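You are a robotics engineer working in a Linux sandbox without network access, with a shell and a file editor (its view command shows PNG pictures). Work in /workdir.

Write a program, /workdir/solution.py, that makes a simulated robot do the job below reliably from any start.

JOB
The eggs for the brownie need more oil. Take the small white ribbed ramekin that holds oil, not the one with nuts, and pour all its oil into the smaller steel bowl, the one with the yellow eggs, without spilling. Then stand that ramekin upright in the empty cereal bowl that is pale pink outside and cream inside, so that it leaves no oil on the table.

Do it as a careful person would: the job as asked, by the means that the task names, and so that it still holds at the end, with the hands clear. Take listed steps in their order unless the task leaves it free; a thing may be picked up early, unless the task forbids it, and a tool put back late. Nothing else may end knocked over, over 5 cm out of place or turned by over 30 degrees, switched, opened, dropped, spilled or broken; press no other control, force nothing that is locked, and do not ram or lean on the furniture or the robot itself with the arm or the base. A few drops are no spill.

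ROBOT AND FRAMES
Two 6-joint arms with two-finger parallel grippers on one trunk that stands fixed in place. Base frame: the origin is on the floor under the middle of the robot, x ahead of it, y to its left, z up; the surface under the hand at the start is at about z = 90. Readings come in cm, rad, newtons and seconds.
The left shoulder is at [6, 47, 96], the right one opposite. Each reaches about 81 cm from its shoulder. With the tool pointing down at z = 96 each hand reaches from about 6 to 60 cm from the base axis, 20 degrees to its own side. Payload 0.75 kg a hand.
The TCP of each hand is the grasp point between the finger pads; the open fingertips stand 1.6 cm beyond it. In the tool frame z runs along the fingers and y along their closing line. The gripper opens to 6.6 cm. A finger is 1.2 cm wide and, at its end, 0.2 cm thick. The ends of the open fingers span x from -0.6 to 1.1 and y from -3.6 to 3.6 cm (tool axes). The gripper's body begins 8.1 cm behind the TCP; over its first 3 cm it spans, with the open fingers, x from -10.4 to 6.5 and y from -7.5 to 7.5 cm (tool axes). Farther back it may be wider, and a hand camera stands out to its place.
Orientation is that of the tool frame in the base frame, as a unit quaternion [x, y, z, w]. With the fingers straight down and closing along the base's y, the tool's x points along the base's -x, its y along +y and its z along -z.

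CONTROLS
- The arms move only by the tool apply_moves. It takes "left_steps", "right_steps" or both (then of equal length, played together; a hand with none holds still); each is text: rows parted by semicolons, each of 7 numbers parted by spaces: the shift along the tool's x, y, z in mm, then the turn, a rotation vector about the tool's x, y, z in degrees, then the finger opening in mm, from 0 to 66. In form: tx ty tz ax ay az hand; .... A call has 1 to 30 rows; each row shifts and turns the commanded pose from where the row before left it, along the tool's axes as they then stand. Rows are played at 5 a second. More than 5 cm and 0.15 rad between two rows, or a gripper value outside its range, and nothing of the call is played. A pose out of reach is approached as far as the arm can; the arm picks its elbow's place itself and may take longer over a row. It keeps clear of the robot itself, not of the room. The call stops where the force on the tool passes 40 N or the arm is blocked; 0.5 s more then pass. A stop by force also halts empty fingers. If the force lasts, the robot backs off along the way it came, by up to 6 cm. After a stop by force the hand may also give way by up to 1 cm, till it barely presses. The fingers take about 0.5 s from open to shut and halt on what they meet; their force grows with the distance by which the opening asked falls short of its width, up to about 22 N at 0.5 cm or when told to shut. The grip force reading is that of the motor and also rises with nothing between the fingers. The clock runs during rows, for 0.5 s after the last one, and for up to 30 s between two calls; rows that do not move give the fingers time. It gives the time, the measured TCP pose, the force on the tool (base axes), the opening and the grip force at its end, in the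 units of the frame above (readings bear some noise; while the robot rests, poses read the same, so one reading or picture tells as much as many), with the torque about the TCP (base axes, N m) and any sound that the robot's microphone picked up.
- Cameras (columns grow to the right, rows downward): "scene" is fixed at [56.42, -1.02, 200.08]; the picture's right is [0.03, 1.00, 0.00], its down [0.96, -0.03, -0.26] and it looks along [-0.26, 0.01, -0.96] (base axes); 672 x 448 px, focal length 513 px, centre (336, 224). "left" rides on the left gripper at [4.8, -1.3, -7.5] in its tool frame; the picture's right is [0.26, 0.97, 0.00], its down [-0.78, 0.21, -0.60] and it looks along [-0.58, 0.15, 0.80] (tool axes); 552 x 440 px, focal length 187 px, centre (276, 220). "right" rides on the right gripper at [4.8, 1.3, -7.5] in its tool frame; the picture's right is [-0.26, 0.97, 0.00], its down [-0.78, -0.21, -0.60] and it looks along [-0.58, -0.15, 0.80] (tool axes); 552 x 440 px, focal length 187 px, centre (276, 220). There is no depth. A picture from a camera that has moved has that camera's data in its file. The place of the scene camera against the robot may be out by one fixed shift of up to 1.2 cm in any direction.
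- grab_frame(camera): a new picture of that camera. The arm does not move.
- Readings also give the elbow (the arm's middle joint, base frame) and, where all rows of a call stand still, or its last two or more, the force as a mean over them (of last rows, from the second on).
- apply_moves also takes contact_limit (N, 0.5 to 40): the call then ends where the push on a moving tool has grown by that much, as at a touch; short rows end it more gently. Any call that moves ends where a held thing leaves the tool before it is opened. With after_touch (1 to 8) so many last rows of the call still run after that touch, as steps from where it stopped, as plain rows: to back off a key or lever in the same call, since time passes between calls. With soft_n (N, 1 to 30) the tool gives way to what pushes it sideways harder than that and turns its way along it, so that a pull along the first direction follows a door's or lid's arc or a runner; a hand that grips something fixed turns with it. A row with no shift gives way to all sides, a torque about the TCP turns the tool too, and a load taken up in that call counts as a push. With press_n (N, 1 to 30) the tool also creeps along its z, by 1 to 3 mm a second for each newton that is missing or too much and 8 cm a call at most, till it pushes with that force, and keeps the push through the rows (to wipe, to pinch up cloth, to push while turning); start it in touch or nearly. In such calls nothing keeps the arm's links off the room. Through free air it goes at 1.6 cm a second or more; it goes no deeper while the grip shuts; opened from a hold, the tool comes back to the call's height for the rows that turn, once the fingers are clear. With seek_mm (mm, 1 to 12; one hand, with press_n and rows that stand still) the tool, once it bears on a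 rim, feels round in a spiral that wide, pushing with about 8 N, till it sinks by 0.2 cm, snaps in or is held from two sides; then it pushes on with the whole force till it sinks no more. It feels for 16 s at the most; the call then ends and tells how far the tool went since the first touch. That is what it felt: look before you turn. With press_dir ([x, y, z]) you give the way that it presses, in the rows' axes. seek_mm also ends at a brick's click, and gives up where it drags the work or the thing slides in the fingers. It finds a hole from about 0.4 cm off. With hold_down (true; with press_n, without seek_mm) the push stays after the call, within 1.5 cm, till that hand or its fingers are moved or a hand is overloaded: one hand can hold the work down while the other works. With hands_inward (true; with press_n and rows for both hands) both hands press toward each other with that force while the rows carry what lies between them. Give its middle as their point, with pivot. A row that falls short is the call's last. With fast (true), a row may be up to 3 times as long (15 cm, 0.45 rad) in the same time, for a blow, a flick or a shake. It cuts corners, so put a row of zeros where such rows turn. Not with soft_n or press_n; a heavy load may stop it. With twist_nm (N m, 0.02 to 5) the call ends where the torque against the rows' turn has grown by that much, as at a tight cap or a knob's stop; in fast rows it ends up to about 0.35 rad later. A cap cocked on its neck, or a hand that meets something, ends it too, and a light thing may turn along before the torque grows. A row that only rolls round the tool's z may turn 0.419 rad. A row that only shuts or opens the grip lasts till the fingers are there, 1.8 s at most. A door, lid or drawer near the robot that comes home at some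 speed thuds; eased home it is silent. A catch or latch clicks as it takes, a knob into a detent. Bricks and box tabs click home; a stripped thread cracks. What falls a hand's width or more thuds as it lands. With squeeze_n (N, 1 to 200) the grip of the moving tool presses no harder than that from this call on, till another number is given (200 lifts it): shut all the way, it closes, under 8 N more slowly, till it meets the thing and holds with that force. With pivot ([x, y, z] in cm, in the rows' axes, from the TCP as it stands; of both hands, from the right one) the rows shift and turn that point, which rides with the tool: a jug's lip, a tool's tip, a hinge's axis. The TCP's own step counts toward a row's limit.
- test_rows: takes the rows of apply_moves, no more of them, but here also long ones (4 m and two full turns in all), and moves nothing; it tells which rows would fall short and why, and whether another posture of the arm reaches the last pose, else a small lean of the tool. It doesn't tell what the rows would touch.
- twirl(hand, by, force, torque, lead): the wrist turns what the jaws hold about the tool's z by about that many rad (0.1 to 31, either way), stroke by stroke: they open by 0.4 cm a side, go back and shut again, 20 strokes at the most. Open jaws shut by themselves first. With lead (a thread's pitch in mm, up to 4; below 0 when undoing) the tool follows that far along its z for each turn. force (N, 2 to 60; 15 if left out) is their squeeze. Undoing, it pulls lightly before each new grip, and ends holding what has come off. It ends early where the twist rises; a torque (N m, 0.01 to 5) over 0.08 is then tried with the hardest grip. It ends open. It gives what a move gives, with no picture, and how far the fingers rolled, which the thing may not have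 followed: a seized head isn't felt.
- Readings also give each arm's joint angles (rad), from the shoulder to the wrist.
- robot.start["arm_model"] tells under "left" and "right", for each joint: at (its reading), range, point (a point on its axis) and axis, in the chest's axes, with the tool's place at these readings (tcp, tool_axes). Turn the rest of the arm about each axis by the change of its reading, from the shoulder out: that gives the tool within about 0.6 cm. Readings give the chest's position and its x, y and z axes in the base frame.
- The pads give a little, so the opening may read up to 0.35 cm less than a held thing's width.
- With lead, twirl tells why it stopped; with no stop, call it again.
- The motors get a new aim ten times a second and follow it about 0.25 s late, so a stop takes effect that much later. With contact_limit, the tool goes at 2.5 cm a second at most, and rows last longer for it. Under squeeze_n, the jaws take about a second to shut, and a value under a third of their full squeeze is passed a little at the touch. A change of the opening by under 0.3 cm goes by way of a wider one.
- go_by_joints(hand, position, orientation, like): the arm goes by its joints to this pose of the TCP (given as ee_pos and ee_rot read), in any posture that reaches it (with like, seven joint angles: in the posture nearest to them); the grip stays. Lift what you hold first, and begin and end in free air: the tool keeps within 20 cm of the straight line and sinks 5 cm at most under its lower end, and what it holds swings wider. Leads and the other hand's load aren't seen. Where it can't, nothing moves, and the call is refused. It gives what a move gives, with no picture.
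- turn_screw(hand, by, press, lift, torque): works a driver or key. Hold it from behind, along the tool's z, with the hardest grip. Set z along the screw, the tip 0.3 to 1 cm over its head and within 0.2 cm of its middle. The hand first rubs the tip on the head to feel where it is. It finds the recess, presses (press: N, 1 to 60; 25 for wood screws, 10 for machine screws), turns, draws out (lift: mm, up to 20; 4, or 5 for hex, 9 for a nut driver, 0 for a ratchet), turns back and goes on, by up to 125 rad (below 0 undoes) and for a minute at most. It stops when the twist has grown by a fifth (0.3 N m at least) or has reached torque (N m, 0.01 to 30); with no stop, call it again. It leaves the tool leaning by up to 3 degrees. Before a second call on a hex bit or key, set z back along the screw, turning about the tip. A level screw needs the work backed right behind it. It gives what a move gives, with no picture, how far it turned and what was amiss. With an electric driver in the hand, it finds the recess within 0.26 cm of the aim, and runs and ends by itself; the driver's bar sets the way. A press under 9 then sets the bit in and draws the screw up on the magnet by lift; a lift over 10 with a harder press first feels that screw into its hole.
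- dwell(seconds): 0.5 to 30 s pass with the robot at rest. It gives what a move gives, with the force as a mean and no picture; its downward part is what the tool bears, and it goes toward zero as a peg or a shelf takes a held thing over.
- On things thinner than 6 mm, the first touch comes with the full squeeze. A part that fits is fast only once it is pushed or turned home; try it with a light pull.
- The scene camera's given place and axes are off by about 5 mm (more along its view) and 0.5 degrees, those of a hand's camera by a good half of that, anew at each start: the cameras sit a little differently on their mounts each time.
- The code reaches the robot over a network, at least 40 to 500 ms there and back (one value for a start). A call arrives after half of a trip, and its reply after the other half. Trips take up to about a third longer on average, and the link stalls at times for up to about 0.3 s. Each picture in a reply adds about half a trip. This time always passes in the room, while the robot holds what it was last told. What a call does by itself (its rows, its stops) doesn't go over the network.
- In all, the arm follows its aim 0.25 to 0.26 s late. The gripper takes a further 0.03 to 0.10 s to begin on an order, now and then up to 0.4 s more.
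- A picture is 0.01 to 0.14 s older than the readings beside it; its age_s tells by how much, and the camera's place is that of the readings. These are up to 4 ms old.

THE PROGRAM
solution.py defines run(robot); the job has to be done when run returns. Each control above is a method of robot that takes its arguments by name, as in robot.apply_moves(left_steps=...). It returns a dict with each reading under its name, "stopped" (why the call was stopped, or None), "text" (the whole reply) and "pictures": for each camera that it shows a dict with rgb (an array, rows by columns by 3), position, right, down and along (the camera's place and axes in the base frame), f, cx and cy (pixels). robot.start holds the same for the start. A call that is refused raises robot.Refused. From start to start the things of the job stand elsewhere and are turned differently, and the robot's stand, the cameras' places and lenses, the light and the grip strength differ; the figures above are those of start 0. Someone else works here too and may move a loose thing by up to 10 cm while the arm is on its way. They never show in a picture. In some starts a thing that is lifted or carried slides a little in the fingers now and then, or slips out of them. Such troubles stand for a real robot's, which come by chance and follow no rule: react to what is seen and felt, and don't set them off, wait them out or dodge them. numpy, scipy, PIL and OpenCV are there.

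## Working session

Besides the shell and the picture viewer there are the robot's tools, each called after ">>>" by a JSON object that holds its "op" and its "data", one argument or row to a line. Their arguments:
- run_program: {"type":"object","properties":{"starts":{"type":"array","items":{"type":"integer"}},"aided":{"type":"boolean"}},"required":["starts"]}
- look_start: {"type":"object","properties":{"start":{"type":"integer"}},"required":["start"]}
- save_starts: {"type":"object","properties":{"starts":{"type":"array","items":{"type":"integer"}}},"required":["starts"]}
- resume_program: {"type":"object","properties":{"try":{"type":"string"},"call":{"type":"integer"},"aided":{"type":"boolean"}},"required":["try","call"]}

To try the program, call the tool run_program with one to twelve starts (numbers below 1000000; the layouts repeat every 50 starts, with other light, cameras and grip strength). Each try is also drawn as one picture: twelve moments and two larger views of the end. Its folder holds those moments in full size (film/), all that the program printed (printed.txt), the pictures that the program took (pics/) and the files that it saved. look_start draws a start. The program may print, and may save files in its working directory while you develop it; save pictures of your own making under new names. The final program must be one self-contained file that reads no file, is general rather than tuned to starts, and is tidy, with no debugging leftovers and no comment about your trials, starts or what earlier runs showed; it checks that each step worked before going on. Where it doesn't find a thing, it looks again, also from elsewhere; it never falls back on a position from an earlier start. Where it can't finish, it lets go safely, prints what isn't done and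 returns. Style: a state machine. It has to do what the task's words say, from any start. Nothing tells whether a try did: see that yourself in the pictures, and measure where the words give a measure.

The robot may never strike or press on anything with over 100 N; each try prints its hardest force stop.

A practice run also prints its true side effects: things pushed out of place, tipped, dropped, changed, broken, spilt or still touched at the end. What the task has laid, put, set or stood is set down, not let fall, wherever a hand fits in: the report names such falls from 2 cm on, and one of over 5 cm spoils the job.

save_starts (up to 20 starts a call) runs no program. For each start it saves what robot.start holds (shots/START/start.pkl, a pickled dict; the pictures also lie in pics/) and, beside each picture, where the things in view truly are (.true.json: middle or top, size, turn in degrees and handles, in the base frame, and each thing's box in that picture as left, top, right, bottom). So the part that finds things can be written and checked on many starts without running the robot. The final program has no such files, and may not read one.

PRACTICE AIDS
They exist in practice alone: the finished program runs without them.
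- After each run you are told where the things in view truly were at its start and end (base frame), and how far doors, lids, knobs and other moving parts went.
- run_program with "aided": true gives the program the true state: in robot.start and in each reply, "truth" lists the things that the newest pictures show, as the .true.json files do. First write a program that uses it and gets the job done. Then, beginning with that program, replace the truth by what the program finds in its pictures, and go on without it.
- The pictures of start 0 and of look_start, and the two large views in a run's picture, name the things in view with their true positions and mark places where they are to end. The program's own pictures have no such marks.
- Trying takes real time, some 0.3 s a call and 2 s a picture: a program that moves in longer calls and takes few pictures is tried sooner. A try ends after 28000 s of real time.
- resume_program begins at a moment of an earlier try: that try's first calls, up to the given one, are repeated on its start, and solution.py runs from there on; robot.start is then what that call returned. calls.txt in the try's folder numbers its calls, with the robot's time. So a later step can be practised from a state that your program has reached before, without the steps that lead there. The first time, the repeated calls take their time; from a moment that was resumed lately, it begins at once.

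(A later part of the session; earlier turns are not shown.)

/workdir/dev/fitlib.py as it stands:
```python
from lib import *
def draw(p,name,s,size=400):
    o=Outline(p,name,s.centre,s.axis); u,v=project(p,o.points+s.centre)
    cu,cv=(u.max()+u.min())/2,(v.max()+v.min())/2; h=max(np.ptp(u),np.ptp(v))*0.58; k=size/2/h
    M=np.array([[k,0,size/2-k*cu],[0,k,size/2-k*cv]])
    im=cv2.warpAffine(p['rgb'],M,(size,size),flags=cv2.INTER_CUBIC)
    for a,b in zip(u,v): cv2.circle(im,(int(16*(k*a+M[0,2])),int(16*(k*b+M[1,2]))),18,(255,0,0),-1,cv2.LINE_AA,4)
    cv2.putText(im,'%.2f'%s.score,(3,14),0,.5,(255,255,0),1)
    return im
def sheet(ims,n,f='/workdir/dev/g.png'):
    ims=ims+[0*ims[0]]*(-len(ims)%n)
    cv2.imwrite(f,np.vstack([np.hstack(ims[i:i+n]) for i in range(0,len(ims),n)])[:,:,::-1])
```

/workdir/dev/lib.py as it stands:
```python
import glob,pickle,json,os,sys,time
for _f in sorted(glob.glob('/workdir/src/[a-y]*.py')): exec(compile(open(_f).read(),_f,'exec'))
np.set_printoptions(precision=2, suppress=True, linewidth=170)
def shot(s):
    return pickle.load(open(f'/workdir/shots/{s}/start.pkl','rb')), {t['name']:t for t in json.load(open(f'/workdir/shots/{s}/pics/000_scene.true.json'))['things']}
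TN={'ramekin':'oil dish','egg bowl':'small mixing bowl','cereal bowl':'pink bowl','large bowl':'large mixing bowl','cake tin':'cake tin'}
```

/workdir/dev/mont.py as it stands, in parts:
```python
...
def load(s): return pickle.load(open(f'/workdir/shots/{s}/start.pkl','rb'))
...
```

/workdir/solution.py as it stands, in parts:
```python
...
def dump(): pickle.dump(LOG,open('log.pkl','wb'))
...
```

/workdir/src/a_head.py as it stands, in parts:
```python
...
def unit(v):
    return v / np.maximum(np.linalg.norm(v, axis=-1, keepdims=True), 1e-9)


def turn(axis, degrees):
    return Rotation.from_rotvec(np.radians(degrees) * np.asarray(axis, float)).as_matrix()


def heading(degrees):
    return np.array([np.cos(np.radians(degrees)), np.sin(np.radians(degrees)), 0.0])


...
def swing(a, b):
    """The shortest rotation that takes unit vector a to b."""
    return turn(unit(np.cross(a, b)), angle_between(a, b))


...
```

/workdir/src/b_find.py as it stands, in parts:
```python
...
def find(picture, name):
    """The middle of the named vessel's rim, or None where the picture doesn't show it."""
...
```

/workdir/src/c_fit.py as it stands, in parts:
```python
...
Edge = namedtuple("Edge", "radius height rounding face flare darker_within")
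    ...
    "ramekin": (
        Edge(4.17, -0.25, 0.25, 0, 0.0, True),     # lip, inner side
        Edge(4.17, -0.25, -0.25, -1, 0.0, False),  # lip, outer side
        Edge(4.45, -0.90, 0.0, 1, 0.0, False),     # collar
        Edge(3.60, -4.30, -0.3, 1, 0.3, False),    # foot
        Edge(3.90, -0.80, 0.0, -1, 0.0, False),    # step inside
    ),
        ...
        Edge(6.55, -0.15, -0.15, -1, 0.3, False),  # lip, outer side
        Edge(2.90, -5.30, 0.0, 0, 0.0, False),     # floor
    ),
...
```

```bash
cd /workdir; python3 - <<'E'
s=open('src/c_fit.py').read()
s=s.replace("Edge(4.17, -0.25, 0.25,","Edge(4.24, -0.27, 0.27,").replace("Edge(4.17, -0.25, -0.25,","Edge(4.24, -0.27, -0.27,").replace("4.45, -0.90","4.45, -0.87").replace("Edge(3.60, -4.30, -0.3, 1, 0.3","Edge(4.04, -4.60, -0.2, 1, 0.2").replace("3.90, -0.80","4.35, -0.85").replace("2.90, -5.30","3.06, -5.28")
open('src/c_fit.py','w').write(s)
E
cat > src/d_arm.py <<'E'
# ---------------------------------------------------------------- moving an arm

class Setback(Exception):
    """A step did not work out."""


class Pose(namedtuple("Pose", "p R")):
    def __matmul__(self, other):
        return Pose(self.p + self.R @ other.p, self.R @ other.R)

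    def inverse(self):
        return Pose(-self.R.T @ self.p, self.R.T)

    def shifted(self, by):
        return Pose(self.p + by, self.R)

    def step_to(self, other):
        """Shift and rotation vector, in this pose's axes, that lead to the other pose."""
        step = self.inverse() @ other
        return step.p, Rotation.from_matrix(step.R).as_rotvec()

    def toward(self, other, share):
        shift, spin = self.step_to(other)
        return self @ Pose(share * shift, Rotation.from_rotvec(share * spin).as_matrix())


class Arm:
    """Follows tool paths, leading each soft joint by as much as friction holds it back."""

    SHOULDER, ELBOW, WRIST = 1, 2, 4
    BENT_ELBOW = 0.95

    def __init__(self, robot, side):
        self.robot, self.side = robot, side
        model = robot.start["arm_model"][side]
        chest = np.array(robot.start["chest position"])
        self.used = [i for i, axis in enumerate(model["axis"]) if any(axis)]
        self.zero = np.array(model["at"])[self.used]
        self.pivots = np.array(model["point"])[self.used] + chest
        self.axes = unit(np.array(model["axis"])[self.used])
        self.tool = Pose(np.array(model["tcp"]) + chest,
                         Rotation.from_matrix(np.array(model["tool_axes"]).T).as_matrix())
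        self.shoulder, elbow, wrist = self.pivots[[self.SHOULDER, self.ELBOW, self.WRIST]]
        self.hand_length = np.linalg.norm(self.tool.p - wrist)
        self.span = np.linalg.norm(elbow - self.shoulder) + np.linalg.norm(wrist - elbow)
        # The lead (rad) that each joint needs to turn backward and forward; learned as it goes.
        self.leads = np.array([[-0.003, -0.034, -0.009, -0.005, -0.011, -0.004],
                               [0.003, 0.002, 0.009, 0.005, 0.0, 0.004]])
        self.read(robot.start)
        self.command = self.pose
        self.opening = min(self.width, 6.6)

    def read(self, reply):
        self.pose = Pose(np.array(reply[f"{self.side}_ee_pos"]),
                         Rotation.from_quat(reply[f"{self.side}_ee_rot"]).as_matrix())
        self.joints = np.array(reply[f"{self.side}_joint angles"])[self.used]
        self.width = reply[f"{self.side}_gripper_width"]

    def forward(self, joints):
        """The tool's pose and its Jacobian, with turns weighted by the hand's length."""
        link, axes, pivots = Pose(np.zeros(3), np.eye(3)), [], []
        turns = Rotation.from_rotvec(self.axes * (joints - self.zero)[:, None]).as_matrix()
        for R, axis, pivot in zip(turns, self.axes, self.pivots):
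            axes.append(link.R @ axis)
            pivots.append(link.p + link.R @ pivot)
            link = link @ Pose(pivot - R @ pivot, R)
        tool, axes = link @ self.tool, np.array(axes)
        return tool, np.hstack([np.cross(axes, tool.p - pivots), self.hand_length * axes]).T

    def solve(self, pose, joints):
        for _ in range(40):
            tool, jacobian = self.forward(joints)
            error = np.r_[pose.p - tool.p, self.hand_length * tool.R @ tool.step_to(pose)[1]]
            if np.linalg.norm(error) < 0.002:
                break
            step = np.linalg.solve(jacobian.T @ jacobian + 0.3 * np.eye(6), jacobian.T @ error)
            joints = joints + step * min(1.0, 0.2 / np.abs(step).max())
        if np.linalg.norm(error) > 0.1:
            raise Setback("a pose is out of reach")
        return joints

    def wrist_offset(self, pose):
        return pose.p - self.hand_length * pose.R[:, 2] - self.shoulder

    def stretch(self, pose):
        return np.linalg.norm(self.wrist_offset(pose))

    def at_stretch(self, pose, stretch):
        """The pose slid level toward or from the shoulder till the wrist is that far from it."""
        offset = self.wrist_offset(pose)
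        level = offset * [1, 1, 0]
        return pose.shifted(unit(level) * np.sqrt(stretch ** 2 - offset[2] ** 2) - level)

    def within(self, pose, slack):
        """The pose, drawn in where it would leave the arm less than that short of straight."""
        return self.at_stretch(pose, min(self.stretch(pose), self.span - slack))

    def bearing(self, point):
        return np.degrees(np.arctan2(*(point - self.shoulder)[1::-1]))

    def play(self, aims):
        """Send one row for each aim of the tool."""
        rows = []
        for aim in aims:
            shift, spin = self.command.step_to(aim)
            rows.append(" ".join(f"{v:.3f}" for v in (*10 * shift, *np.degrees(spin), 10 * self.opening)))
            self.command = aim
        reply = self.robot.apply_moves(**{f"{self.side}_steps": "; ".join(rows)})
        self.read(reply)
        if reply["stopped"] or "out of reach" in reply["text"]:
            self.command = self.pose
            raise Setback(reply["stopped"] or "a move fell short")

    def move(self, *poses, speed=12.0, spin=30.0, learn=True):
        """Pass through the poses at up to that many cm and degrees a second, easing in and out."""
        path, times, last = [self.joints], [0.0], self.pose
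        for pose in poses:
            length, angle = (np.linalg.norm(part) for part in last.step_to(pose))
            count = int(max(length / 1.5, angle / 0.08)) + 1
            for i in range(1, count + 1):
                path.append(self.solve(last.toward(pose, i / count), path[-1]))
                times.append(times[-1] + max(length / speed, np.degrees(angle) / spin, 1e-3) / count)
            last = pose
        path = np.array(path)
        bounds = np.linspace(0, times[-1], int(times[-1] / 4.8) + 2)
        for begin, end in zip(bounds, bounds[1:]):
            count = int(np.ceil(5 * (end - begin))) + 3
            pace = np.minimum(np.minimum(np.arange(1, count + 1), np.arange(count, 0, -1)), 4)
            moments = begin + (end - begin) * np.r_[0, np.cumsum(pace)] / pace.sum()
            self.track(np.array([np.interp(moments, times, joint) for joint in path.T]).T, learn)

    def track(self, path, learn):
        steps = np.diff(path, axis=0)
        ways = np.sign(steps) * (np.abs(steps) > 0.03 * np.abs(steps).max(axis=1, keepdims=True))
        aims = path[1:] + self.leads.mean(axis=0) + ways * np.diff(self.leads, axis=0) / 2
        self.play([self.forward(joints)[0] for joints in (*aims, aims[-1])])
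        if learn:
            steady = np.all(ways[-3:] == ways[-1], axis=0) & (ways[-1] * (self.joints - path[0]) > 0.01)
            for joint in np.flatnonzero(steady):
                row = int(ways[-1, joint] > 0)
                miss = aims[-1, joint] - self.joints[joint] - self.leads[row, joint]
                self.leads[row, joint] += 0.7 * np.clip(miss, -0.02, 0.02)

    def settle(self, pose, tolerance, speed=4.0):
        """Go to the pose, and make up for what the readings show to be left."""
        for _ in range(3):
            self.move(pose, speed=speed)
            if np.linalg.norm(self.pose.p - pose.p) < tolerance:
                return

    def bend(self):
        """Leave a stretched posture upward, shoulder first and elbow second.

        With the arm nearly straight, the friction of both at once would read as a collision.
        """
        missing = self.BENT_ELBOW - self.joints[self.ELBOW]
        if missing < 0.04:
            return
        R = self.pose.R
        for joint, by in ((self.SHOULDER, -0.55 * missing), (self.ELBOW, missing)):
            swept = (self.forward(self.joints + np.eye(6)[joint] * by * share)[0]
                     for share in np.linspace(0.08, 1, 12))
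            self.move(*(Pose(s.p + self.hand_length * (R[:, 2] - s.R[:, 2]), R) for s in swept), speed=8.0)

    def grip(self, opening, steps=1):
        for self.opening in np.linspace(self.opening, opening, steps + 1)[1:]:
            self.play([self.command] * 2)

    def park(self):
        """Go to this arm's own side, high over the table and out of the scene camera's way."""
        home = Pose(self.shoulder + [24.0, 0.0, 22.0], np.diag([-1.0, 1.0, -1.0]))
        if np.linalg.norm(self.pose.p - home.p) > 6.0:
            self.bend()
            self.move(home, speed=15.0)


E
cat > src/e_job.py <<'E'
# ---------------------------------------------------------------- the job

LEAN = 35.0
# The tool in the ramekin's frame, whose origin is the middle of the rim and whose z is its axis.
PINCH = Pose(np.array([0.0, 4.15, -0.6]), turn([0, 1, 0], -LEAN) @ np.diag([-1.0, 1.0, -1.0]))
ASTRIDE = 2.6
CARRY_Z = TABLE_Z + 17.0
SEAT_DEPTH = 0.8

# The pour: tilt, height of the lip over the egg bowl's rim, where on the ramekin the lip is,
# and the ramekin's turn about the vertical (degrees).
POUR = np.array([[0, 7.5, -135, -12], [20, 6.5, -135, -12], [40, 5.0, -135, -12], [60, 4.0, -122, -12],
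                 [80, 3.5, -108, -12], [100, 3.5, -96, -12], [125, 4.0, -85, -12]], float)
FIRST_FLOW = 40.0


def upright(centre, bearing, axis=UP):
    return Pose(centre, swing(UP, axis) @ turn(UP, bearing))


class Job:
    """A state machine: each state does one step, checks it, and returns the next state."""

    def __init__(self, robot):
        self.robot = robot
        self.arm, self.idle_arm = Arm(robot, SIDE), Arm(robot, "left")
        self.places = {}
        self.offset = np.zeros(3)
        self.hold = PINCH

    def look(self, camera):
        return self.robot.grab_frame(camera=camera)["pictures"][camera]

    def survey(self):
        self.idle_arm.park()
        self.arm.park()
        picture = self.look("scene")
        for name in VESSELS:
            centre = find(picture, name)
            if centre is not None:
                self.places[name] = centre
        return self.approach

    def approach(self):
        centre = self.places["ramekin"]
        self.bearing = self.arm.bearing(centre)
        view = (upright(centre, self.bearing) @ PINCH).shifted(8.0 * UP - 2.0 * heading(self.bearing))
        self.arm.move(self.arm.within(view.shifted(7 * UP), 4.0), view)
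        seen = measure(self.look(SIDE), "ramekin", centre)
        self.arm.settle((upright(seen.centre, self.bearing) @ PINCH).shifted(4.2 * UP), 0.4)
        seen = measure(self.look(SIDE), "ramekin", seen.centre, spread=0.6)
        self.offset = seen.centre - centre
        self.ramekin = upright(seen.centre, self.bearing, seen.axis)
        return self.grasp

    def grasp(self):
        self.arm.grip(ASTRIDE)
        self.arm.settle(self.ramekin @ PINCH, 0.3)
        measure(self.look(SIDE), "ramekin", self.ramekin.p, spread=0.5)
        self.arm.grip(0.0, steps=3)
        self.check_hold()
        return self.lift

    def check_hold(self, picture=None):
        ramekin = self.arm.pose @ self.hold.inverse()
        seen = measure(picture or self.look(SIDE), "ramekin", ramekin.p, ramekin.R[:, 2], 0.5, 5.0)
        self.hold = Pose(seen.centre, swing(ramekin.R[:, 2], seen.axis) @ ramekin.R).inverse() @ self.arm.pose

    def lift(self):
        self.arm.leads += LOAD
        self.arm.move(self.arm.pose.shifted(2.0 * UP), speed=3.0)
        self.check_hold()
        high = upright(np.r_[self.ramekin.p[:2], CARRY_Z + self.offset[2]], self.bearing)
        self.arm.move(self.arm.within(high @ self.hold, 4.0), speed=6.0)
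        self.check_hold()
        return self.carry

    def pour_pose(self, tilt):
        height, lip, yaw = (np.interp(tilt, POUR[:, 0], column) for column in POUR.T[1:])
        bowl = self.places["egg bowl"] + self.offset
        bearing = self.arm.bearing(bowl)
        R = turn(UP, bearing + yaw) @ turn(np.cross(UP, heading(lip)), tilt)
        spout = bowl - 3.0 * heading(bearing) + 1.0 * heading(bearing + 90) + height * UP
        return Pose(spout - 4.3 * R @ heading(lip), R) @ self.hold

    def pour_path(self, *tilts):
        stretch = min(self.arm.stretch(self.pour_pose(FIRST_FLOW)), self.arm.span - 0.8)
        return [self.arm.at_stretch(self.pour_pose(tilt), stretch) for tilt in tilts]

    def carry(self):
        self.arm.move(*self.pour_path(0.0), speed=7.0)
        self.check_hold()
        return self.pour

    def pour(self):
        for a, b, spin in ((0, 30, 15), (30, 65, 10), (65, 100, 10), (100, 122, 10)):
            self.arm.move(*self.pour_path(*np.linspace(a, b, 12)[1:]), speed=6.0, spin=spin)
            self.check_hold()
        self.robot.dwell(seconds=4.0)
        self.look(SIDE)
        self.arm.move(*self.pour_path(*np.linspace(122, 0, 30)[1:]), speed=8.0, spin=28.0)
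        self.check_hold()
        return self.aim

    def aim(self):
        self.arm.bend()
        bowl = self.places["cereal bowl"] + self.offset
        bearing = self.arm.bearing(bowl)
        beside = bowl - 5.0 * heading(bearing) - 9.0 * heading(bearing + 90) + 11.0 * UP
        self.arm.move(self.arm.within(upright(beside, bearing) @ self.hold, 4.0), speed=9.0)
        picture = self.look(SIDE)
        self.check_hold(picture)
        seen = measure(picture, "cereal bowl", bowl)
        self.seat = upright(seen.centre - SEAT_DEPTH * UP, bearing, seen.axis)
        return self.set_down

    def set_down(self):
        self.arm.move((self.seat @ self.hold).shifted(7.5 * UP), speed=7.0)
        picture = self.look(SIDE)
        self.check_hold(picture)
        measure(picture, "cereal bowl", self.seat.p + SEAT_DEPTH * UP, spread=0.5)
        for z in (3.0, 1.0, 0.5, 0.0, -0.5, -1.0):
            self.arm.move((self.seat @ self.hold).shifted(z * UP), speed=3.0, learn=z > 2)
            self.look(SIDE)
        return self.release

    def release(self):
        self.arm.grip(1.4, steps=2)
        self.arm.leads -= LOAD
        self.look(SIDE)
        self.arm.move(self.arm.pose.shifted(5.0 * UP), speed=3.0, learn=False)
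        self.look(SIDE)
        self.arm.move(self.arm.within(self.arm.pose.shifted(6.0 * UP), 2.0))
        self.arm.park()
        self.look("scene")


LOAD = np.array([0.0, -0.008, -0.003, 0.0, -0.003, 0.0])


def run(robot):
    state = Job(robot).survey
    while state:
        state = state()
E
cat > dev/hook.py <<'E'


# ======== development hook
import pickle as _pk
np.set_printoptions(precision=2, suppress=True, linewidth=200)
_LOG=[]; _OUT=[]; _run=run; _measure=measure; _move=Arm.move; _last={}
def _p(*a): _OUT.append(' '.join(str(x) for x in a))
class _Rob:
    def __init__(s,r): s._r=r; s.start=r.start; s.Refused=r.Refused; s.n=0
    def __getattr__(s,k):
        f=getattr(s._r,k)
        def g(**kw):
            r=f(**kw); s.n+=1; _LOG.append((k,kw,r)); _last['n']=s.n
            if 't' in r: _last['r']=r
            if r['stopped'] or 'sound' in r['text'] or 'out of reach' in r['text']: _p('!!',s.n,[l for l in r['text'].split('\n') if not l.startswith(('left_','right_','chest','right joints'))])
            if k=='grab_frame':
                _p('  pic',s.n,kw['camera'],[(t['name'][:6],t['centre'],t['tilt']) for t in r.get('truth',[]) if t['name'] in ('oil dish','cereal bowl')])
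            return r
        return g
def measure(picture,name,centre,*a,**k):
    s=_measure(picture,name,centre,*a,**k); r=_last['r']
    P=Pose(np.array(r['right_ee_pos']),Rotation.from_quat(r['right_ee_rot']).as_matrix())@PINCH.inverse()
    _LOG.append(('measure',(picture,name,centre,a,k),tuple(s)))
    _p('    fit',name,s.centre,'d',s.centre-centre,'ax',np.degrees(s.axis[:2]).round(1),'sc %.2f'%s.score,*(('inhand',P.R.T@(s.centre-P.p),np.degrees(P.R.T@s.axis)[:2].round(1)) if np.linalg.norm(s.centre-P.p)<3 else ()))
    return s
def _mv(self,*poses,**k):
    try: return _move(self,*poses,**k)
    finally:
        r=_last.get('r') or self.robot.start
        _p(' mv',_last.get('n'),self.side[0],'t',r['t'],poses[-1].p.round(1),'err',self.pose.p-poses[-1].p,'F',np.round(r[self.side+'_force']),'w',self.width,'el %.2f'%self.joints[2],'lead',(1000*self.leads[:,1:3].T).round().astype(int).ravel())
Arm.move=_mv
def _wrap(n,f):
    def g(self,*a,**k): _p('==',n); return f(self,*a,**k)
    g.__name__=n; return g
for _n in ('survey','approach','grasp','lift','carry','pour','aim','set_down','release','verify','recover','give_up'):
    if hasattr(Job,_n): setattr(Job,_n,_wrap(_n,getattr(Job,_n)))
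_print=print
def print(*a): _print(*a); _p('>>',*a)
def run(robot):
    try: _run(_Rob(robot))
    finally:
        _pk.dump(_LOG,open('log.pkl','wb')); open('trace.txt','w').write('\n'.join(_OUT)+'\n')
E
cat > mk.sh <<'E'
#!/bin/bash
cd /workdir; cat src/[a-y]*.py > solution.py; [ "$1" = dev ] && cat dev/hook.py $2 >> solution.py; python3 -m py_compile solution.py
E
chmod +x mk.sh; cat > dev/t_pour.py <<'E'
from lib import *
class R: start=shot(14)[0]
j=Job(R)
for b in ((53.2,13.9),(48.2,13.9),(48.2,3.9)):
    j.places['egg bowl']=B=np.r_[b,99.6]; be=j.arm.bearing(B); q=np.array([1,.5,1,0,1,0.])
    for t in (0,20,30,40,50,60,70,80,90,100,110,122):
        P=j.pour_path(t)[0]; q=j.arm.solve(P,q); r=P@j.hold.inverse()
        lip=r.p+4.3*r.R@heading(np.interp(t,POUR[:,0],POUR[:,2]))
        print(t,'lip',turn(UP,-be)@(lip-B),'q',q)
E
cd dev; python3 t_pour.py
```

```text
0 lip [-17.46  -1.1    7.5 ] q [ 1.06  0.75  0.52 -0.21  1.3   0.35]
20 lip [-11.68   0.05   6.5 ] q [ 1.02  0.79  0.52 -0.08  0.95  0.42]
30 lip [-8.67  0.48  5.75] q [ 1.    0.83  0.52 -0.01  0.76  0.43]
40 lip [-5.84  0.79  5.  ] q [0.99 0.87 0.52 0.09 0.56 0.41]
50 lip [-3.81  0.97  4.5 ] q [0.95 0.9  0.52 0.38 0.44 0.27]
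60 lip [-2.29  1.    4.  ] q [0.91 0.93 0.52 0.82 0.4  0.01]
70 lip [-1.5   0.93  3.75] q [ 0.86  0.95  0.52  1.23  0.45 -0.2 ]
80 lip [-1.44  0.84  3.5 ] q [ 0.81  0.97  0.52  1.51  0.57 -0.26]
90 lip [-1.93  0.84  3.5 ] q [ 0.76  0.99  0.52  1.69  0.7  -0.23]
100 lip [-3.05  1.01  3.5 ] q [ 0.72  1.02  0.52  1.82  0.84 -0.13]
110 lip [-4.13  1.26  3.7 ] q [ 0.69  1.05  0.52  1.95  0.95 -0.05]
122 lip [-5.84  1.72  3.94] q [0.66 1.1  0.52 2.08 1.08 0.09]
0 lip [-14.65  -0.77   7.5 ] q [ 1.12  0.74  0.54 -0.21  1.29  0.36]
20 lip [-8.85  0.33  6.5 ] q [ 1.08  0.78  0.54 -0.08  0.94  0.42]
30 lip [-5.83  0.73  5.75] q [ 1.06  0.82  0.54 -0.01  0.75  0.44]
40 lip [-3.  1.  5.] q [1.04 0.86 0.54 0.08 0.55 0.42]
50 lip [-0.96  1.09  4.5 ] q [1.01 0.89 0.54 0.39 0.43 0.27]
60 lip [0.57 1.01 4.  ] q [ 0.97  0.92  0.54  0.83  0.39 -0.  ]
70 lip [1.35 0.78 3.75] q [ 0.92  0.94  0.54  1.25  0.45 -0.22]
80 lip [1.39 0.53 3.5 ] q [ 0.86  0.96  0.54  1.52  0.58 -0.28]
90 lip [0.87 0.39 3.5 ] q [ 0.81  0.98  0.54  1.7   0.71 -0.24]
100 lip [-0.3   0.44  3.5 ] q [ 0.76  1.01  0.54  1.82  0.85 -0.14]
110 lip [-1.42  0.62  3.7 ] q [ 0.73  1.04  0.54  1.95  0.96 -0.05]
122 lip [-3.15  1.04  3.94] q [0.7  1.09 0.54 2.08 1.09 0.09]
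0 lip [-15.19  -1.11   7.5 ] q [ 1.05  0.31  1.26 -0.25  1.01  0.45]
20 lip [-9.18  0.18  6.5 ] q [ 1.01  0.36  1.26 -0.14  0.65  0.49]
30 lip [-6.    0.67  5.75] q [ 0.99  0.4   1.26 -0.05  0.44  0.48]
40 lip [-3.  1.  5.] q [0.97 0.46 1.26 0.14 0.24 0.36]
50 lip [-0.85  1.11  4.5 ] q [ 0.93  0.49  1.26  1.05  0.17 -0.42]
60 lip [0.77 1.01 4.  ] q [ 0.88  0.52  1.26  1.74  0.29 -0.96]
70 lip [1.58 0.73 3.75] q [ 0.82  0.54  1.26  1.92  0.47 -0.96]
80 lip [1.63 0.42 3.5 ] q [ 0.75  0.57  1.26  1.98  0.66 -0.83]
90 lip [1.08 0.24 3.5 ] q [ 0.69  0.6   1.26  2.02  0.83 -0.68]
100 lip [-0.12  0.3   3.5 ] q [ 0.64  0.63  1.26  2.05  1.01 -0.51]
110 lip [-1.25  0.51  3.7 ] q [ 0.61  0.67  1.26  2.11  1.15 -0.38]
122 lip [-2.97  0.99  3.94] q [ 0.58  0.72  1.26  2.17  1.31 -0.21]
```

```bash
cd /workdir; python3 - <<'E'
s=open('src/e_job.py').read()
a=s.index("# The pour: tilt"); b=s.index("def upright")
s=s[:a]+s[b:]
a=s.index("    def pour_pose"); b=s.index("    def carry")
s=s[:a]+s[b:]
s=s.replace("class Job:",'''class Pour:
    """The tool's path for a pour. The wrist keeps its distance, so that the elbow stays still."""

    TILTS = (0.0, 20.0, 40.0, 60.0, 80.0, 100.0, 125.0)
    FIRST_FLOW = 2
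    # At each tilt: the spout's height over the bowl's rim, how far short of the bowl's middle
    # it is, and its bearing on the ramekin's rim.
    HEIGHTS = (7.5, 6.7, 5.0, 4.0, 3.5, 3.5, 4.5)
    SHORT_BY = (3.0, 3.0, 3.0, 1.5, 1.0, 1.0, 1.0)
    SPOUTS = (-135.0, -135.0, -135.0, -118.0, -102.0, -90.0, -75.0)

    def __init__(self, arm, bowl, hold):
        self.arm, self.bowl, self.hold = arm, bowl, hold
        yaws = np.arange(15.0, -45.0, -1.0)
        needs = np.array([[arm.stretch(self.ideal(tilt, yaw)) for yaw in yaws] for tilt in self.TILTS])
        first = needs[:self.FIRST_FLOW] = needs[self.FIRST_FLOW]
        self.stretch = min(np.clip(arm.span - 3.5, first.min(), first[0]), arm.span - 0.8)
        self.yaws = yaws[np.argmin(np.maximum(needs, self.stretch), axis=1)]

    def ideal(self, tilt, yaw):
        height, short_by, spout = (np.interp(tilt, self.TILTS, values)
                                   for values in (self.HEIGHTS, self.SHORT_BY, self.SPOUTS))
        bearing = self.arm.bearing(self.bowl)
        R = turn(UP, bearing + yaw) @ turn(np.cross(UP, heading(spout)), tilt)
        place = self.bowl + turn(UP, bearing) @ [-short_by, 1.0, height]
        return Pose(place - VESSELS["ramekin"].radius * R @ heading(spout), R) @ self.hold

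    def at(self, tilt):
        return self.arm.at_stretch(self.ideal(tilt, np.interp(tilt, self.TILTS, self.yaws)), self.stretch)

    def between(self, begin, end):
        return [self.at(tilt) for tilt in np.linspace(begin, end, int(abs(end - begin) / 4) + 2)[1:]]


class Job:''')
s=s.replace("self.arm.move(*self.pour_path(0.0), speed=7.0)","self.plan = Pour(self.arm, self.places[\"egg bowl\"] + self.offset, self.hold)\n        self.arm.move(self.plan.at(0.0), speed=7.0)")
s=s.replace("*self.pour_path(*np.linspace(a, b, 12)[1:])","*self.plan.between(a, b)").replace("*self.pour_path(*np.linspace(122, 0, 30)[1:])","*self.plan.between(122, 0)")
open('src/e_job.py','w').write(s)
E
cat > dev/t_pour.py <<'E'
from lib import *
class R: start=shot(14)[0]
j=Job(R)
for b in ((53.2,13.9),(48.2,8.9),(48.2,3.9)):
    B=np.r_[b,99.6]; be=j.arm.bearing(B); q=np.array([1,.5,1,0,1,0.]); pl=Pour(j.arm,B,PINCH); print(pl.yaws,pl.stretch)
    for t in (0,30,40,50,60,80,100,122):
        P=pl.at(t); q=j.arm.solve(P,q); r=P@j.hold.inverse()
        lip=r.p+4.3*r.R@heading(np.interp(t,pl.TILTS,pl.SPOUTS))
        print(t,'lip',turn(UP,-be)@(lip-B),'q',q)
E
cd dev; python3 t_pour.py; ../mk.sh dev
```

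```text
[  2.   2.   2. -17. -28. -29. -44.] 59.781595884796936
0 lip [-15.37  -0.39   7.5 ] q [ 1.03  0.75  0.52 -0.05  1.26  0.09]
30 lip [-7.86  0.93  5.95] q [0.95 0.82 0.52 0.35 0.81 0.02]
40 lip [-5.37  1.08  5.13] q [ 0.92  0.87  0.52  0.56  0.66 -0.09]
50 lip [-3.96  1.06  4.65] q [0.93 0.89 0.52 0.59 0.52 0.08]
60 lip [-2.75  1.05  4.17] q [0.93 0.91 0.52 0.63 0.39 0.25]
80 lip [-0.92  1.02  3.7 ] q [0.87 0.94 0.52 1.19 0.34 0.12]
100 lip [-1.01  0.97  3.7 ] q [ 0.77  1.    0.52  1.75  0.59 -0.02]
122 lip [-0.77  0.85  4.55] q [0.72 1.06 0.52 2.11 0.7  0.07]
[ 15.  15.  15.   5.  -7. -17. -34.] 56.016911137783644
0 lip [-11.15   0.32   7.5 ] q [ 1.03  0.49  0.98  0.1   1.07 -0.18]
30 lip [-4.99  1.18  5.95] q [ 0.91  0.57  0.98  0.73  0.78 -0.46]
40 lip [-2.92  1.13  5.13] q [ 0.87  0.62  0.98  1.01  0.72 -0.64]
50 lip [-1.9   1.09  4.65] q [ 0.85  0.64  0.98  1.21  0.71 -0.63]
60 lip [-1.32  1.08  4.17] q [ 0.82  0.66  0.98  1.38  0.74 -0.59]
80 lip [-0.92  1.02  3.7 ] q [ 0.76  0.7   0.98  1.64  0.81 -0.39]
100 lip [-0.93  0.95  3.7 ] q [ 0.7   0.76  0.98  1.88  0.93 -0.22]
122 lip [-0.75  0.83  4.55] q [ 0.67  0.83  0.98  2.13  1.02 -0.  ]
[ 15.  15.  15.   6.  -7. -17. -33.] 52.38419964977281
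0 lip [-11.43   0.22   7.5 ] q [ 0.99  0.32  1.25  0.1   0.98 -0.18]
30 lip [-5.07  1.19  5.95] q [ 0.86  0.41  1.25  0.81  0.7  -0.57]
40 lip [-2.92  1.13  5.13] q [ 0.82  0.46  1.25  1.13  0.67 -0.79]
50 lip [-1.93  1.09  4.65] q [ 0.79  0.48  1.25  1.34  0.7  -0.81]
60 lip [-1.42  1.09  4.17] q [ 0.76  0.51  1.25  1.51  0.75 -0.76]
80 lip [-0.86  1.01  3.7 ] q [ 0.7   0.55  1.25  1.74  0.84 -0.55]
100 lip [-0.85  0.93  3.7 ] q [ 0.64  0.61  1.25  1.95  0.98 -0.35]
122 lip [-0.93  0.87  4.55] q [ 0.6   0.68  1.25  2.17  1.12 -0.1 ]
```

>>> {"op": "run_program", "data": {
  "starts": [14],
  "aided": true
}}

```text
start 14: the program crashed; ended at 24 s after 15 calls; force stops 0; side effects: none; picture: runs/008_start14/film.png
truly, at the start (base frame, cm): oil dish middle [32.2, 1.0, 92.3], turned 90.0 degrees; small mixing bowl middle [48.2, 8.9, 95.0], turned 90.0 degrees; pink bowl top [53.2, -13.4, 90.7], turned 165.0 degrees; silicone spatula middle [41.5, -49.5, 90.6], turned -178.0 degrees; cake tin middle [41.5, -33.5, 93.7], turned 90.0 degrees; whisk middle [42.5, -59.0, 92.7], turned 168.0 degrees; large mixing bowl middle [52.2, 33.4, 96.1], turned 90.0 degrees; fork middle [57.3, 39.4, 98.0], turned -111.0 degrees; hazelnut dish middle [42.0, 69.5, 92.3], turned 90.0 degrees; lid middle [34.0, 80.0, 102.0], turned 75.0 degrees; small hanging ring middle [40.3, 15.1, 96.5], turned to 90.0 degrees (shut 8.0, open 100.0); cocoa tin middle [34.0, 80.0, 96.3], turned 75.0 degrees; wooden spoon middle [59.5, -54.5, 90.8], turned 93.0 degrees; serving tray middle [51.9, 22.2, 91.5], turned 90.0 degrees; large hanging ring middle [63.2, 23.3, 99.2], turned to 33.0 degrees (shut 8.0, open 100.0)
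truly, at the end (base frame, cm): oil dish middle [28.7, 3.5, 92.3], turned 92.0 degrees; small mixing bowl middle [48.2, 8.9, 95.0], turned 90.0 degrees; pink bowl top [53.2, -13.4, 90.7], turned 165.0 degrees; small hanging ring middle [40.3, 15.1, 96.5], turned to 90.0 degrees (shut 8.0, open 100.0); fork middle [51.7, 7.1, 95.6], turned 170.0 degrees; cereal bowl middle [53.2, -13.4, 93.1], turned 165.0 degrees; large mixing bowl middle [52.2, 33.4, 96.1], turned 90.0 degrees; fork middle [57.3, 39.4, 98.0], turned -111.0 degrees; serving tray middle [51.9, 22.2, 91.5], turned 90.0 degrees; hazelnut dish middle [42.0, 69.5, 92.3], turned 90.0 degrees; lid middle [34.0, 80.0, 102.0], turned 75.0 degrees; cocoa tin middle [34.0, 80.0, 96.3], turned 75.0 degrees; large hanging ring middle [63.2, 23.3, 99.2], turned to 33.0 degrees (shut 8.0, open 100.0); cake tin middle [41.5, -33.5, 93.7], turned 90.0 degrees; split ring middle [64.5, 22.9, 97.3], turned to 0.0 degrees (shut -70.0, open 70.0)
truly, parts that move: small hanging ring turns from 8 (shut) to 100 (open) degrees: 90 at the start, 90 to 90 on the way, 90 at the end; large hanging ring turns from 8 (shut) to 100 (open) degrees: 33 at the start, 33 to 33 on the way, 33 at the end; split ring turns from -70 (shut) to 70 (open) degrees: 0 at the start, 0 to 0 on the way, 0 at the end
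Traceback (most recent call last):
  File "solution.py", line 631, in run
    try: _run(_Rob(robot))
         ~~~~^^^^^^^^^^^^^
  File "solution.py", line 591, in run
    state = state()
  File "solution.py", line 624, in g
    def g(self,*a,**k): _p('==',n); return f(self,*a,**k)
                                           ~^^^^^^^^^^^^^
  File "solution.py", line 532, in lift
    self.arm.move(self.arm.within(high @ self.hold, 4.0), speed=6.0)
    ~~~~~~~~~~~~~^^^^^^^^^^^^^^^^^^^^^^^^^^^^^^^^^^^^^^^^^^^^^^^^^^^
  File "solution.py", line 618, in _mv
    try: return _move(self,*poses,**k)
                ~~~~~^^^^^^^^^^^^^^^^^
  File "solution.py", line 385, in move
    self.track(np.array([np.interp(moments, times, joint) for joint in path.T]).T, learn)
    ~~~~~~~~~~^^^^^^^^^^^^^^^^^^^^^^^^^^^^^^^^^^^^^^^^^^^^^^^^^^^^^^^^^^^^^^^^^^^^^^^^^^^
  File "solution.py", line 391, in track
    self.play([self.forward(joints)[0] for joints in (*aims, aims[-1])])
    ~~~~~~~~~^^^^^^^^^^^^^^^^^^^^^^^^^^^^^^^^^^^^^^^^^^^^^^^^^^^^^^^^^^^
  File "solution.py", line 367, in play
    raise Setback(reply["stopped"] or "a move fell short")
<run_path>.Setback: stopped in row 12 (right hand): the held thing left the tool; the commanded pose is now the measured one
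```

```bash
cd /workdir; cat runs/008_start14/trace.txt; cat > dev/show.py <<'E'
from fitlib import *
L=pickle.load(open('/workdir/runs/'+sys.argv[1]+'/log.pkl','rb'))
ims=[draw(a[0],a[1],Sighting(*s),330) for k,a,s in L if k=='measure']
if len(sys.argv)>2: ims=[ims[int(i)] for i in sys.argv[2:]]
sheet(ims,min(5,len(ims)))
E
cd dev; python3 show.py 008_start14
```

```text
== survey
  pic 1 scene [('oil di', [32.2, 1.0, 92.3], 0)]
== approach
 mv 2 r t 6.7 [ 28.6   0.9 102. ] err [ 0.1  -0.1  -0.39] F [ 1. -0.  6.] w 6.59 el 1.56 lead [-34  -1  -9   9]
  pic 3 right [('oil di', [32.2, 1.0, 92.3], 0), ('cereal', [53.2, -13.4, 93.1], 0)]
    fit ramekin [32.27  0.6  93.88] d [-0.93 -0.   -0.72] ax [1.8 2.5] sc 0.78
 mv 4 r t 9.9 [28.7  2.7 97.5] err [-0.02 -0.08 -0.27] F [2. 0. 6.] w 6.59 el 1.58 lead [-34  -3  -9   6]
  pic 5 right [('oil di', [32.2, 1.0, 92.3], 0), ('cereal', [53.2, -13.4, 93.1], 0)]
    fit ramekin [31.88  0.34 94.95] d [-0.39 -0.26  1.07] ax [-1.4 -0.3] sc 0.66 inhand [-0.33  0.25 -2.89] [-1.2  0.7]
== grasp
 mv 7 r t 13.9 [28.3  2.4 94.3] err [ 0.05 -0.    0.06] F [1. 1. 6.] w 2.61 el 1.66 lead [-34  -3  -9   7]
  pic 8 right [('oil di', [32.2, 1.0, 92.3], 0), ('cereal', [53.2, -13.4, 93.1], 0)]
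    fit ramekin [31.89  0.4  94.92] d [ 0.01  0.06 -0.03] ax [-1.7 -0.1] sc 0.55 inhand [ 0.03  0.07 -0.07] [-0.2  0.6]
  pic 12 right [('oil di', [31.8, 0.4, 92.4], 1), ('cereal', [53.2, -13.4, 93.1], 0)]
    fit ramekin [31.52 -0.17 94.94] d [-0.31 -0.55  0.04] ax [-2.8  0.9] sc 0.59 inhand [-0.63 -0.    0.06] [0.5 1.7]
== lift
 mv 13 r t 20.7 [28.2  2.4 96.2] err [ 0.16  0.02 -0.32] F [  1.   3. -12.] w 0.52 el 1.63 lead [-48 -11 -10   4]
  pic 14 right [('oil di', [32.0, 0.4, 94.1], 1), ('cereal', [53.2, -13.4, 93.1], 0)]
    fit ramekin [31.61 -0.13 96.69] d [-0.04  0.04  0.04] ax [-2.7  0.8] sc 0.61 inhand [-0.62  0.05  0.1 ] [0.2 1.2]
!! 15 ['t: 24.2', 'stopped in row 12 (right hand): the held thing left the tool; the commanded pose is now the measured one']
 mv 15 r t 24.2 [ 28.6   2.9 106.7] err [ 0.13 -0.01 -1.35] F [4. 7. 6.] w 0.0 el 1.39 lead [-48 -11 -10   4]
```

View /workdir/dev/g.png

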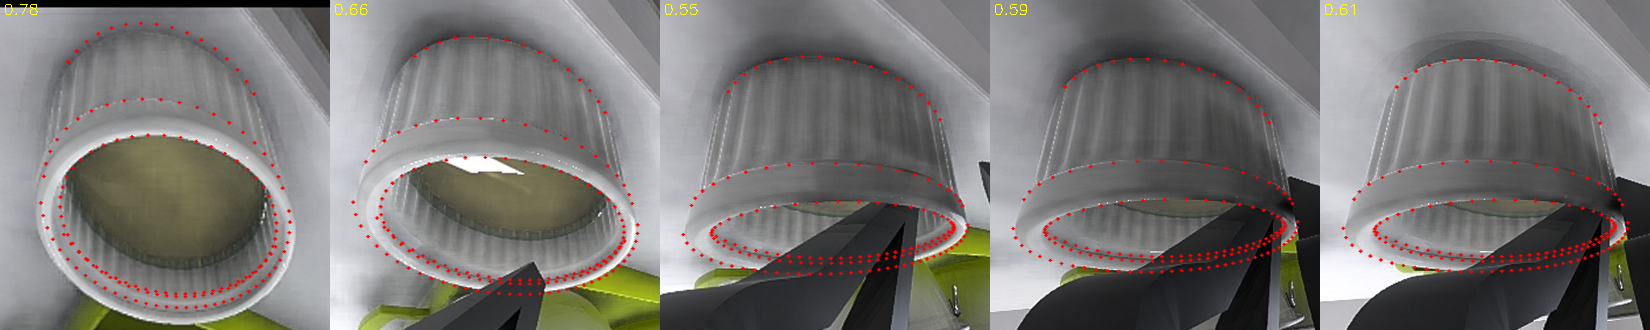

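View /workdir/runs/008_start14/film.png

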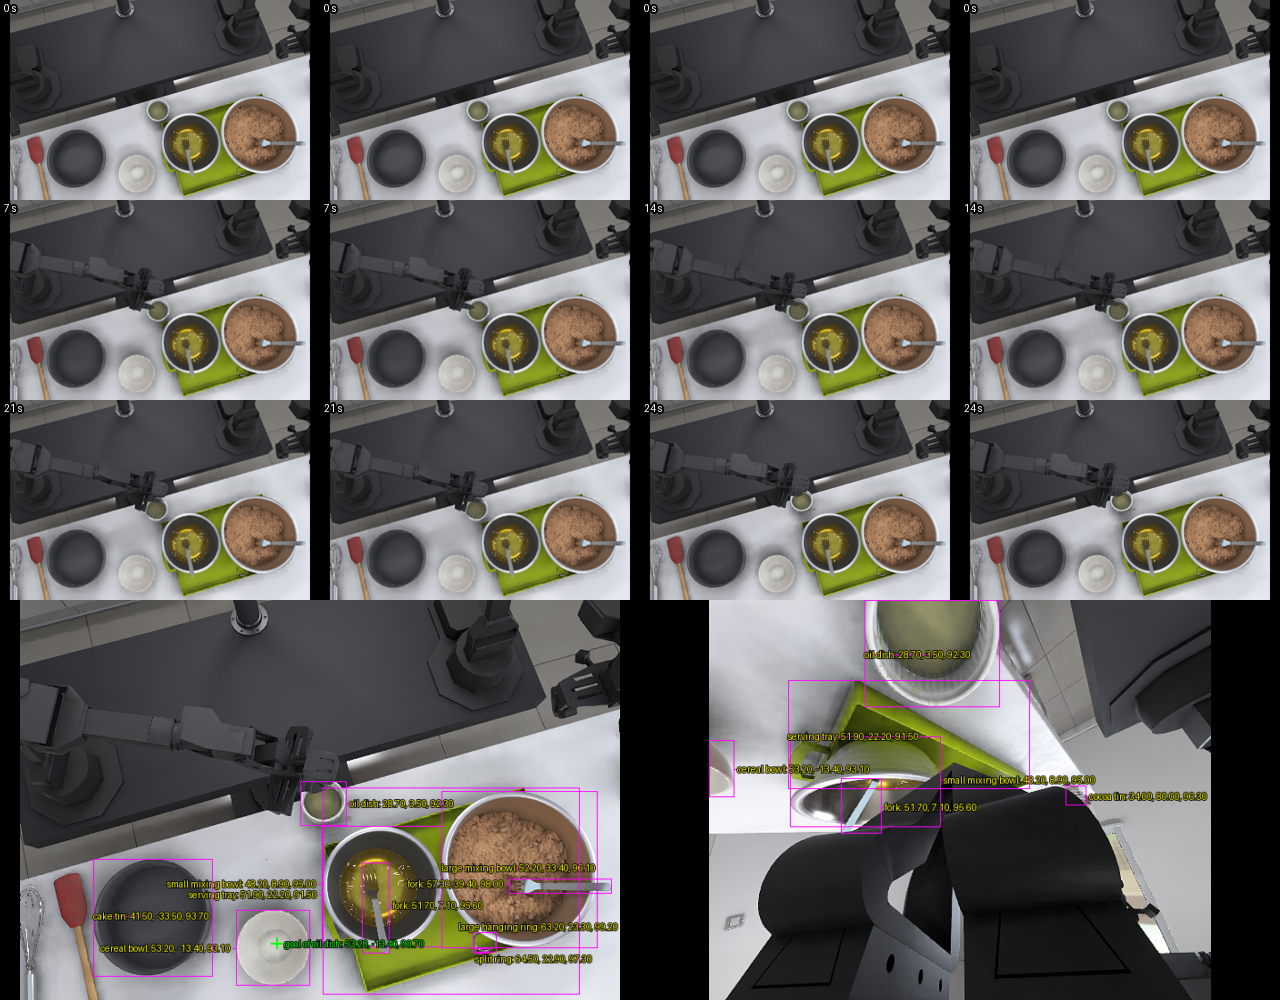

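```bash
cd /workdir; ls runs/008_start14/film; python3 -c "
import pickle
L=pickle.load(open('runs/008_start14/log.pkl','rb'))
print(L[-1][1]['right_steps'].replace('; ','\n')); print([l for l in L[-1][2]['text'].split('\n') if not l.startswith(('left','chest'))])"
```

```text
00_0s.png
01_0s.png
02_0s.png
03_0s.png
04_7s.png
05_7s.png
06_14s.png
07_14s.png
08_21s.png
09_21s.png
10_24s.png
11_24s.png
-1.817 -2.913 -1.054 0.579 -0.017 0.245 0.000
-3.306 0.044 -4.268 -0.105 0.051 0.069 0.000
-4.976 0.035 -6.428 -0.177 0.069 0.092 0.000
-6.771 -0.111 -8.540 -0.265 0.068 0.100 0.000
-6.815 -0.092 -8.480 -0.251 0.068 0.108 0.000
-6.788 -0.027 -8.504 -0.256 0.068 0.105 0.000
-6.759 0.033 -8.528 -0.259 0.068 0.103 0.000
-6.729 0.091 -8.551 -0.261 0.068 0.101 0.000
-6.695 0.146 -8.573 -0.262 0.068 0.099 0.000
-6.751 0.181 -8.513 -0.254 0.068 0.106 0.000
-0.475 0.203 2.999 -0.085 1.115 0.025 0.000
-3.325 0.141 -4.293 -0.131 0.034 0.050 0.000
-1.631 0.082 -2.171 -0.068 0.017 0.022 0.000
0.000 0.000 0.000 0.000 0.000 0.000 0.000
['t: 24.2', 'right_ee_pos: [28.75, 2.91, 105.39]', 'right_ee_rot: [-0.477, 0.823, 0.157, 0.266]', 'right_force: [3.6, 6.8, 6.1]', 'right_torque: [-0.35, 0.2, 0.02]', 'right_gripper_width: 0.0', 'right_finger_force: 24.6', 'right_joint angles: [1.166, 0.251, 0.0, 1.388, -0.082, 0.88, 0.147]', 'right_elbow: [11.18, -35.08, 123.3]', "right joints allow a turn about the tool's z of: [2.793, -3.142]", 'stopped in row 12 (right hand): the held thing left the tool; the commanded pose is now the measured one']
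```

```bash
cd /workdir; python3 - <<'E'
s=open('src/e_job.py').read()
a=s.index("def run(robot)")
s=s[:a]+'''def run(robot):
    job = Job(robot)
    state, n = job.survey, 0
    while state:
        try:
            state = state()
        except Setback as e:
            print(e); n += 1
            if n > 2 or "held" not in str(e): return
            job.look(SIDE); job.arm.leads -= LOAD; job.hold = PINCH; job.arm.grip(6.6)
            state = job.survey
'''
open('src/e_job.py','w').write(s)
E
./mk.sh dev
```

```text
(no output)
```

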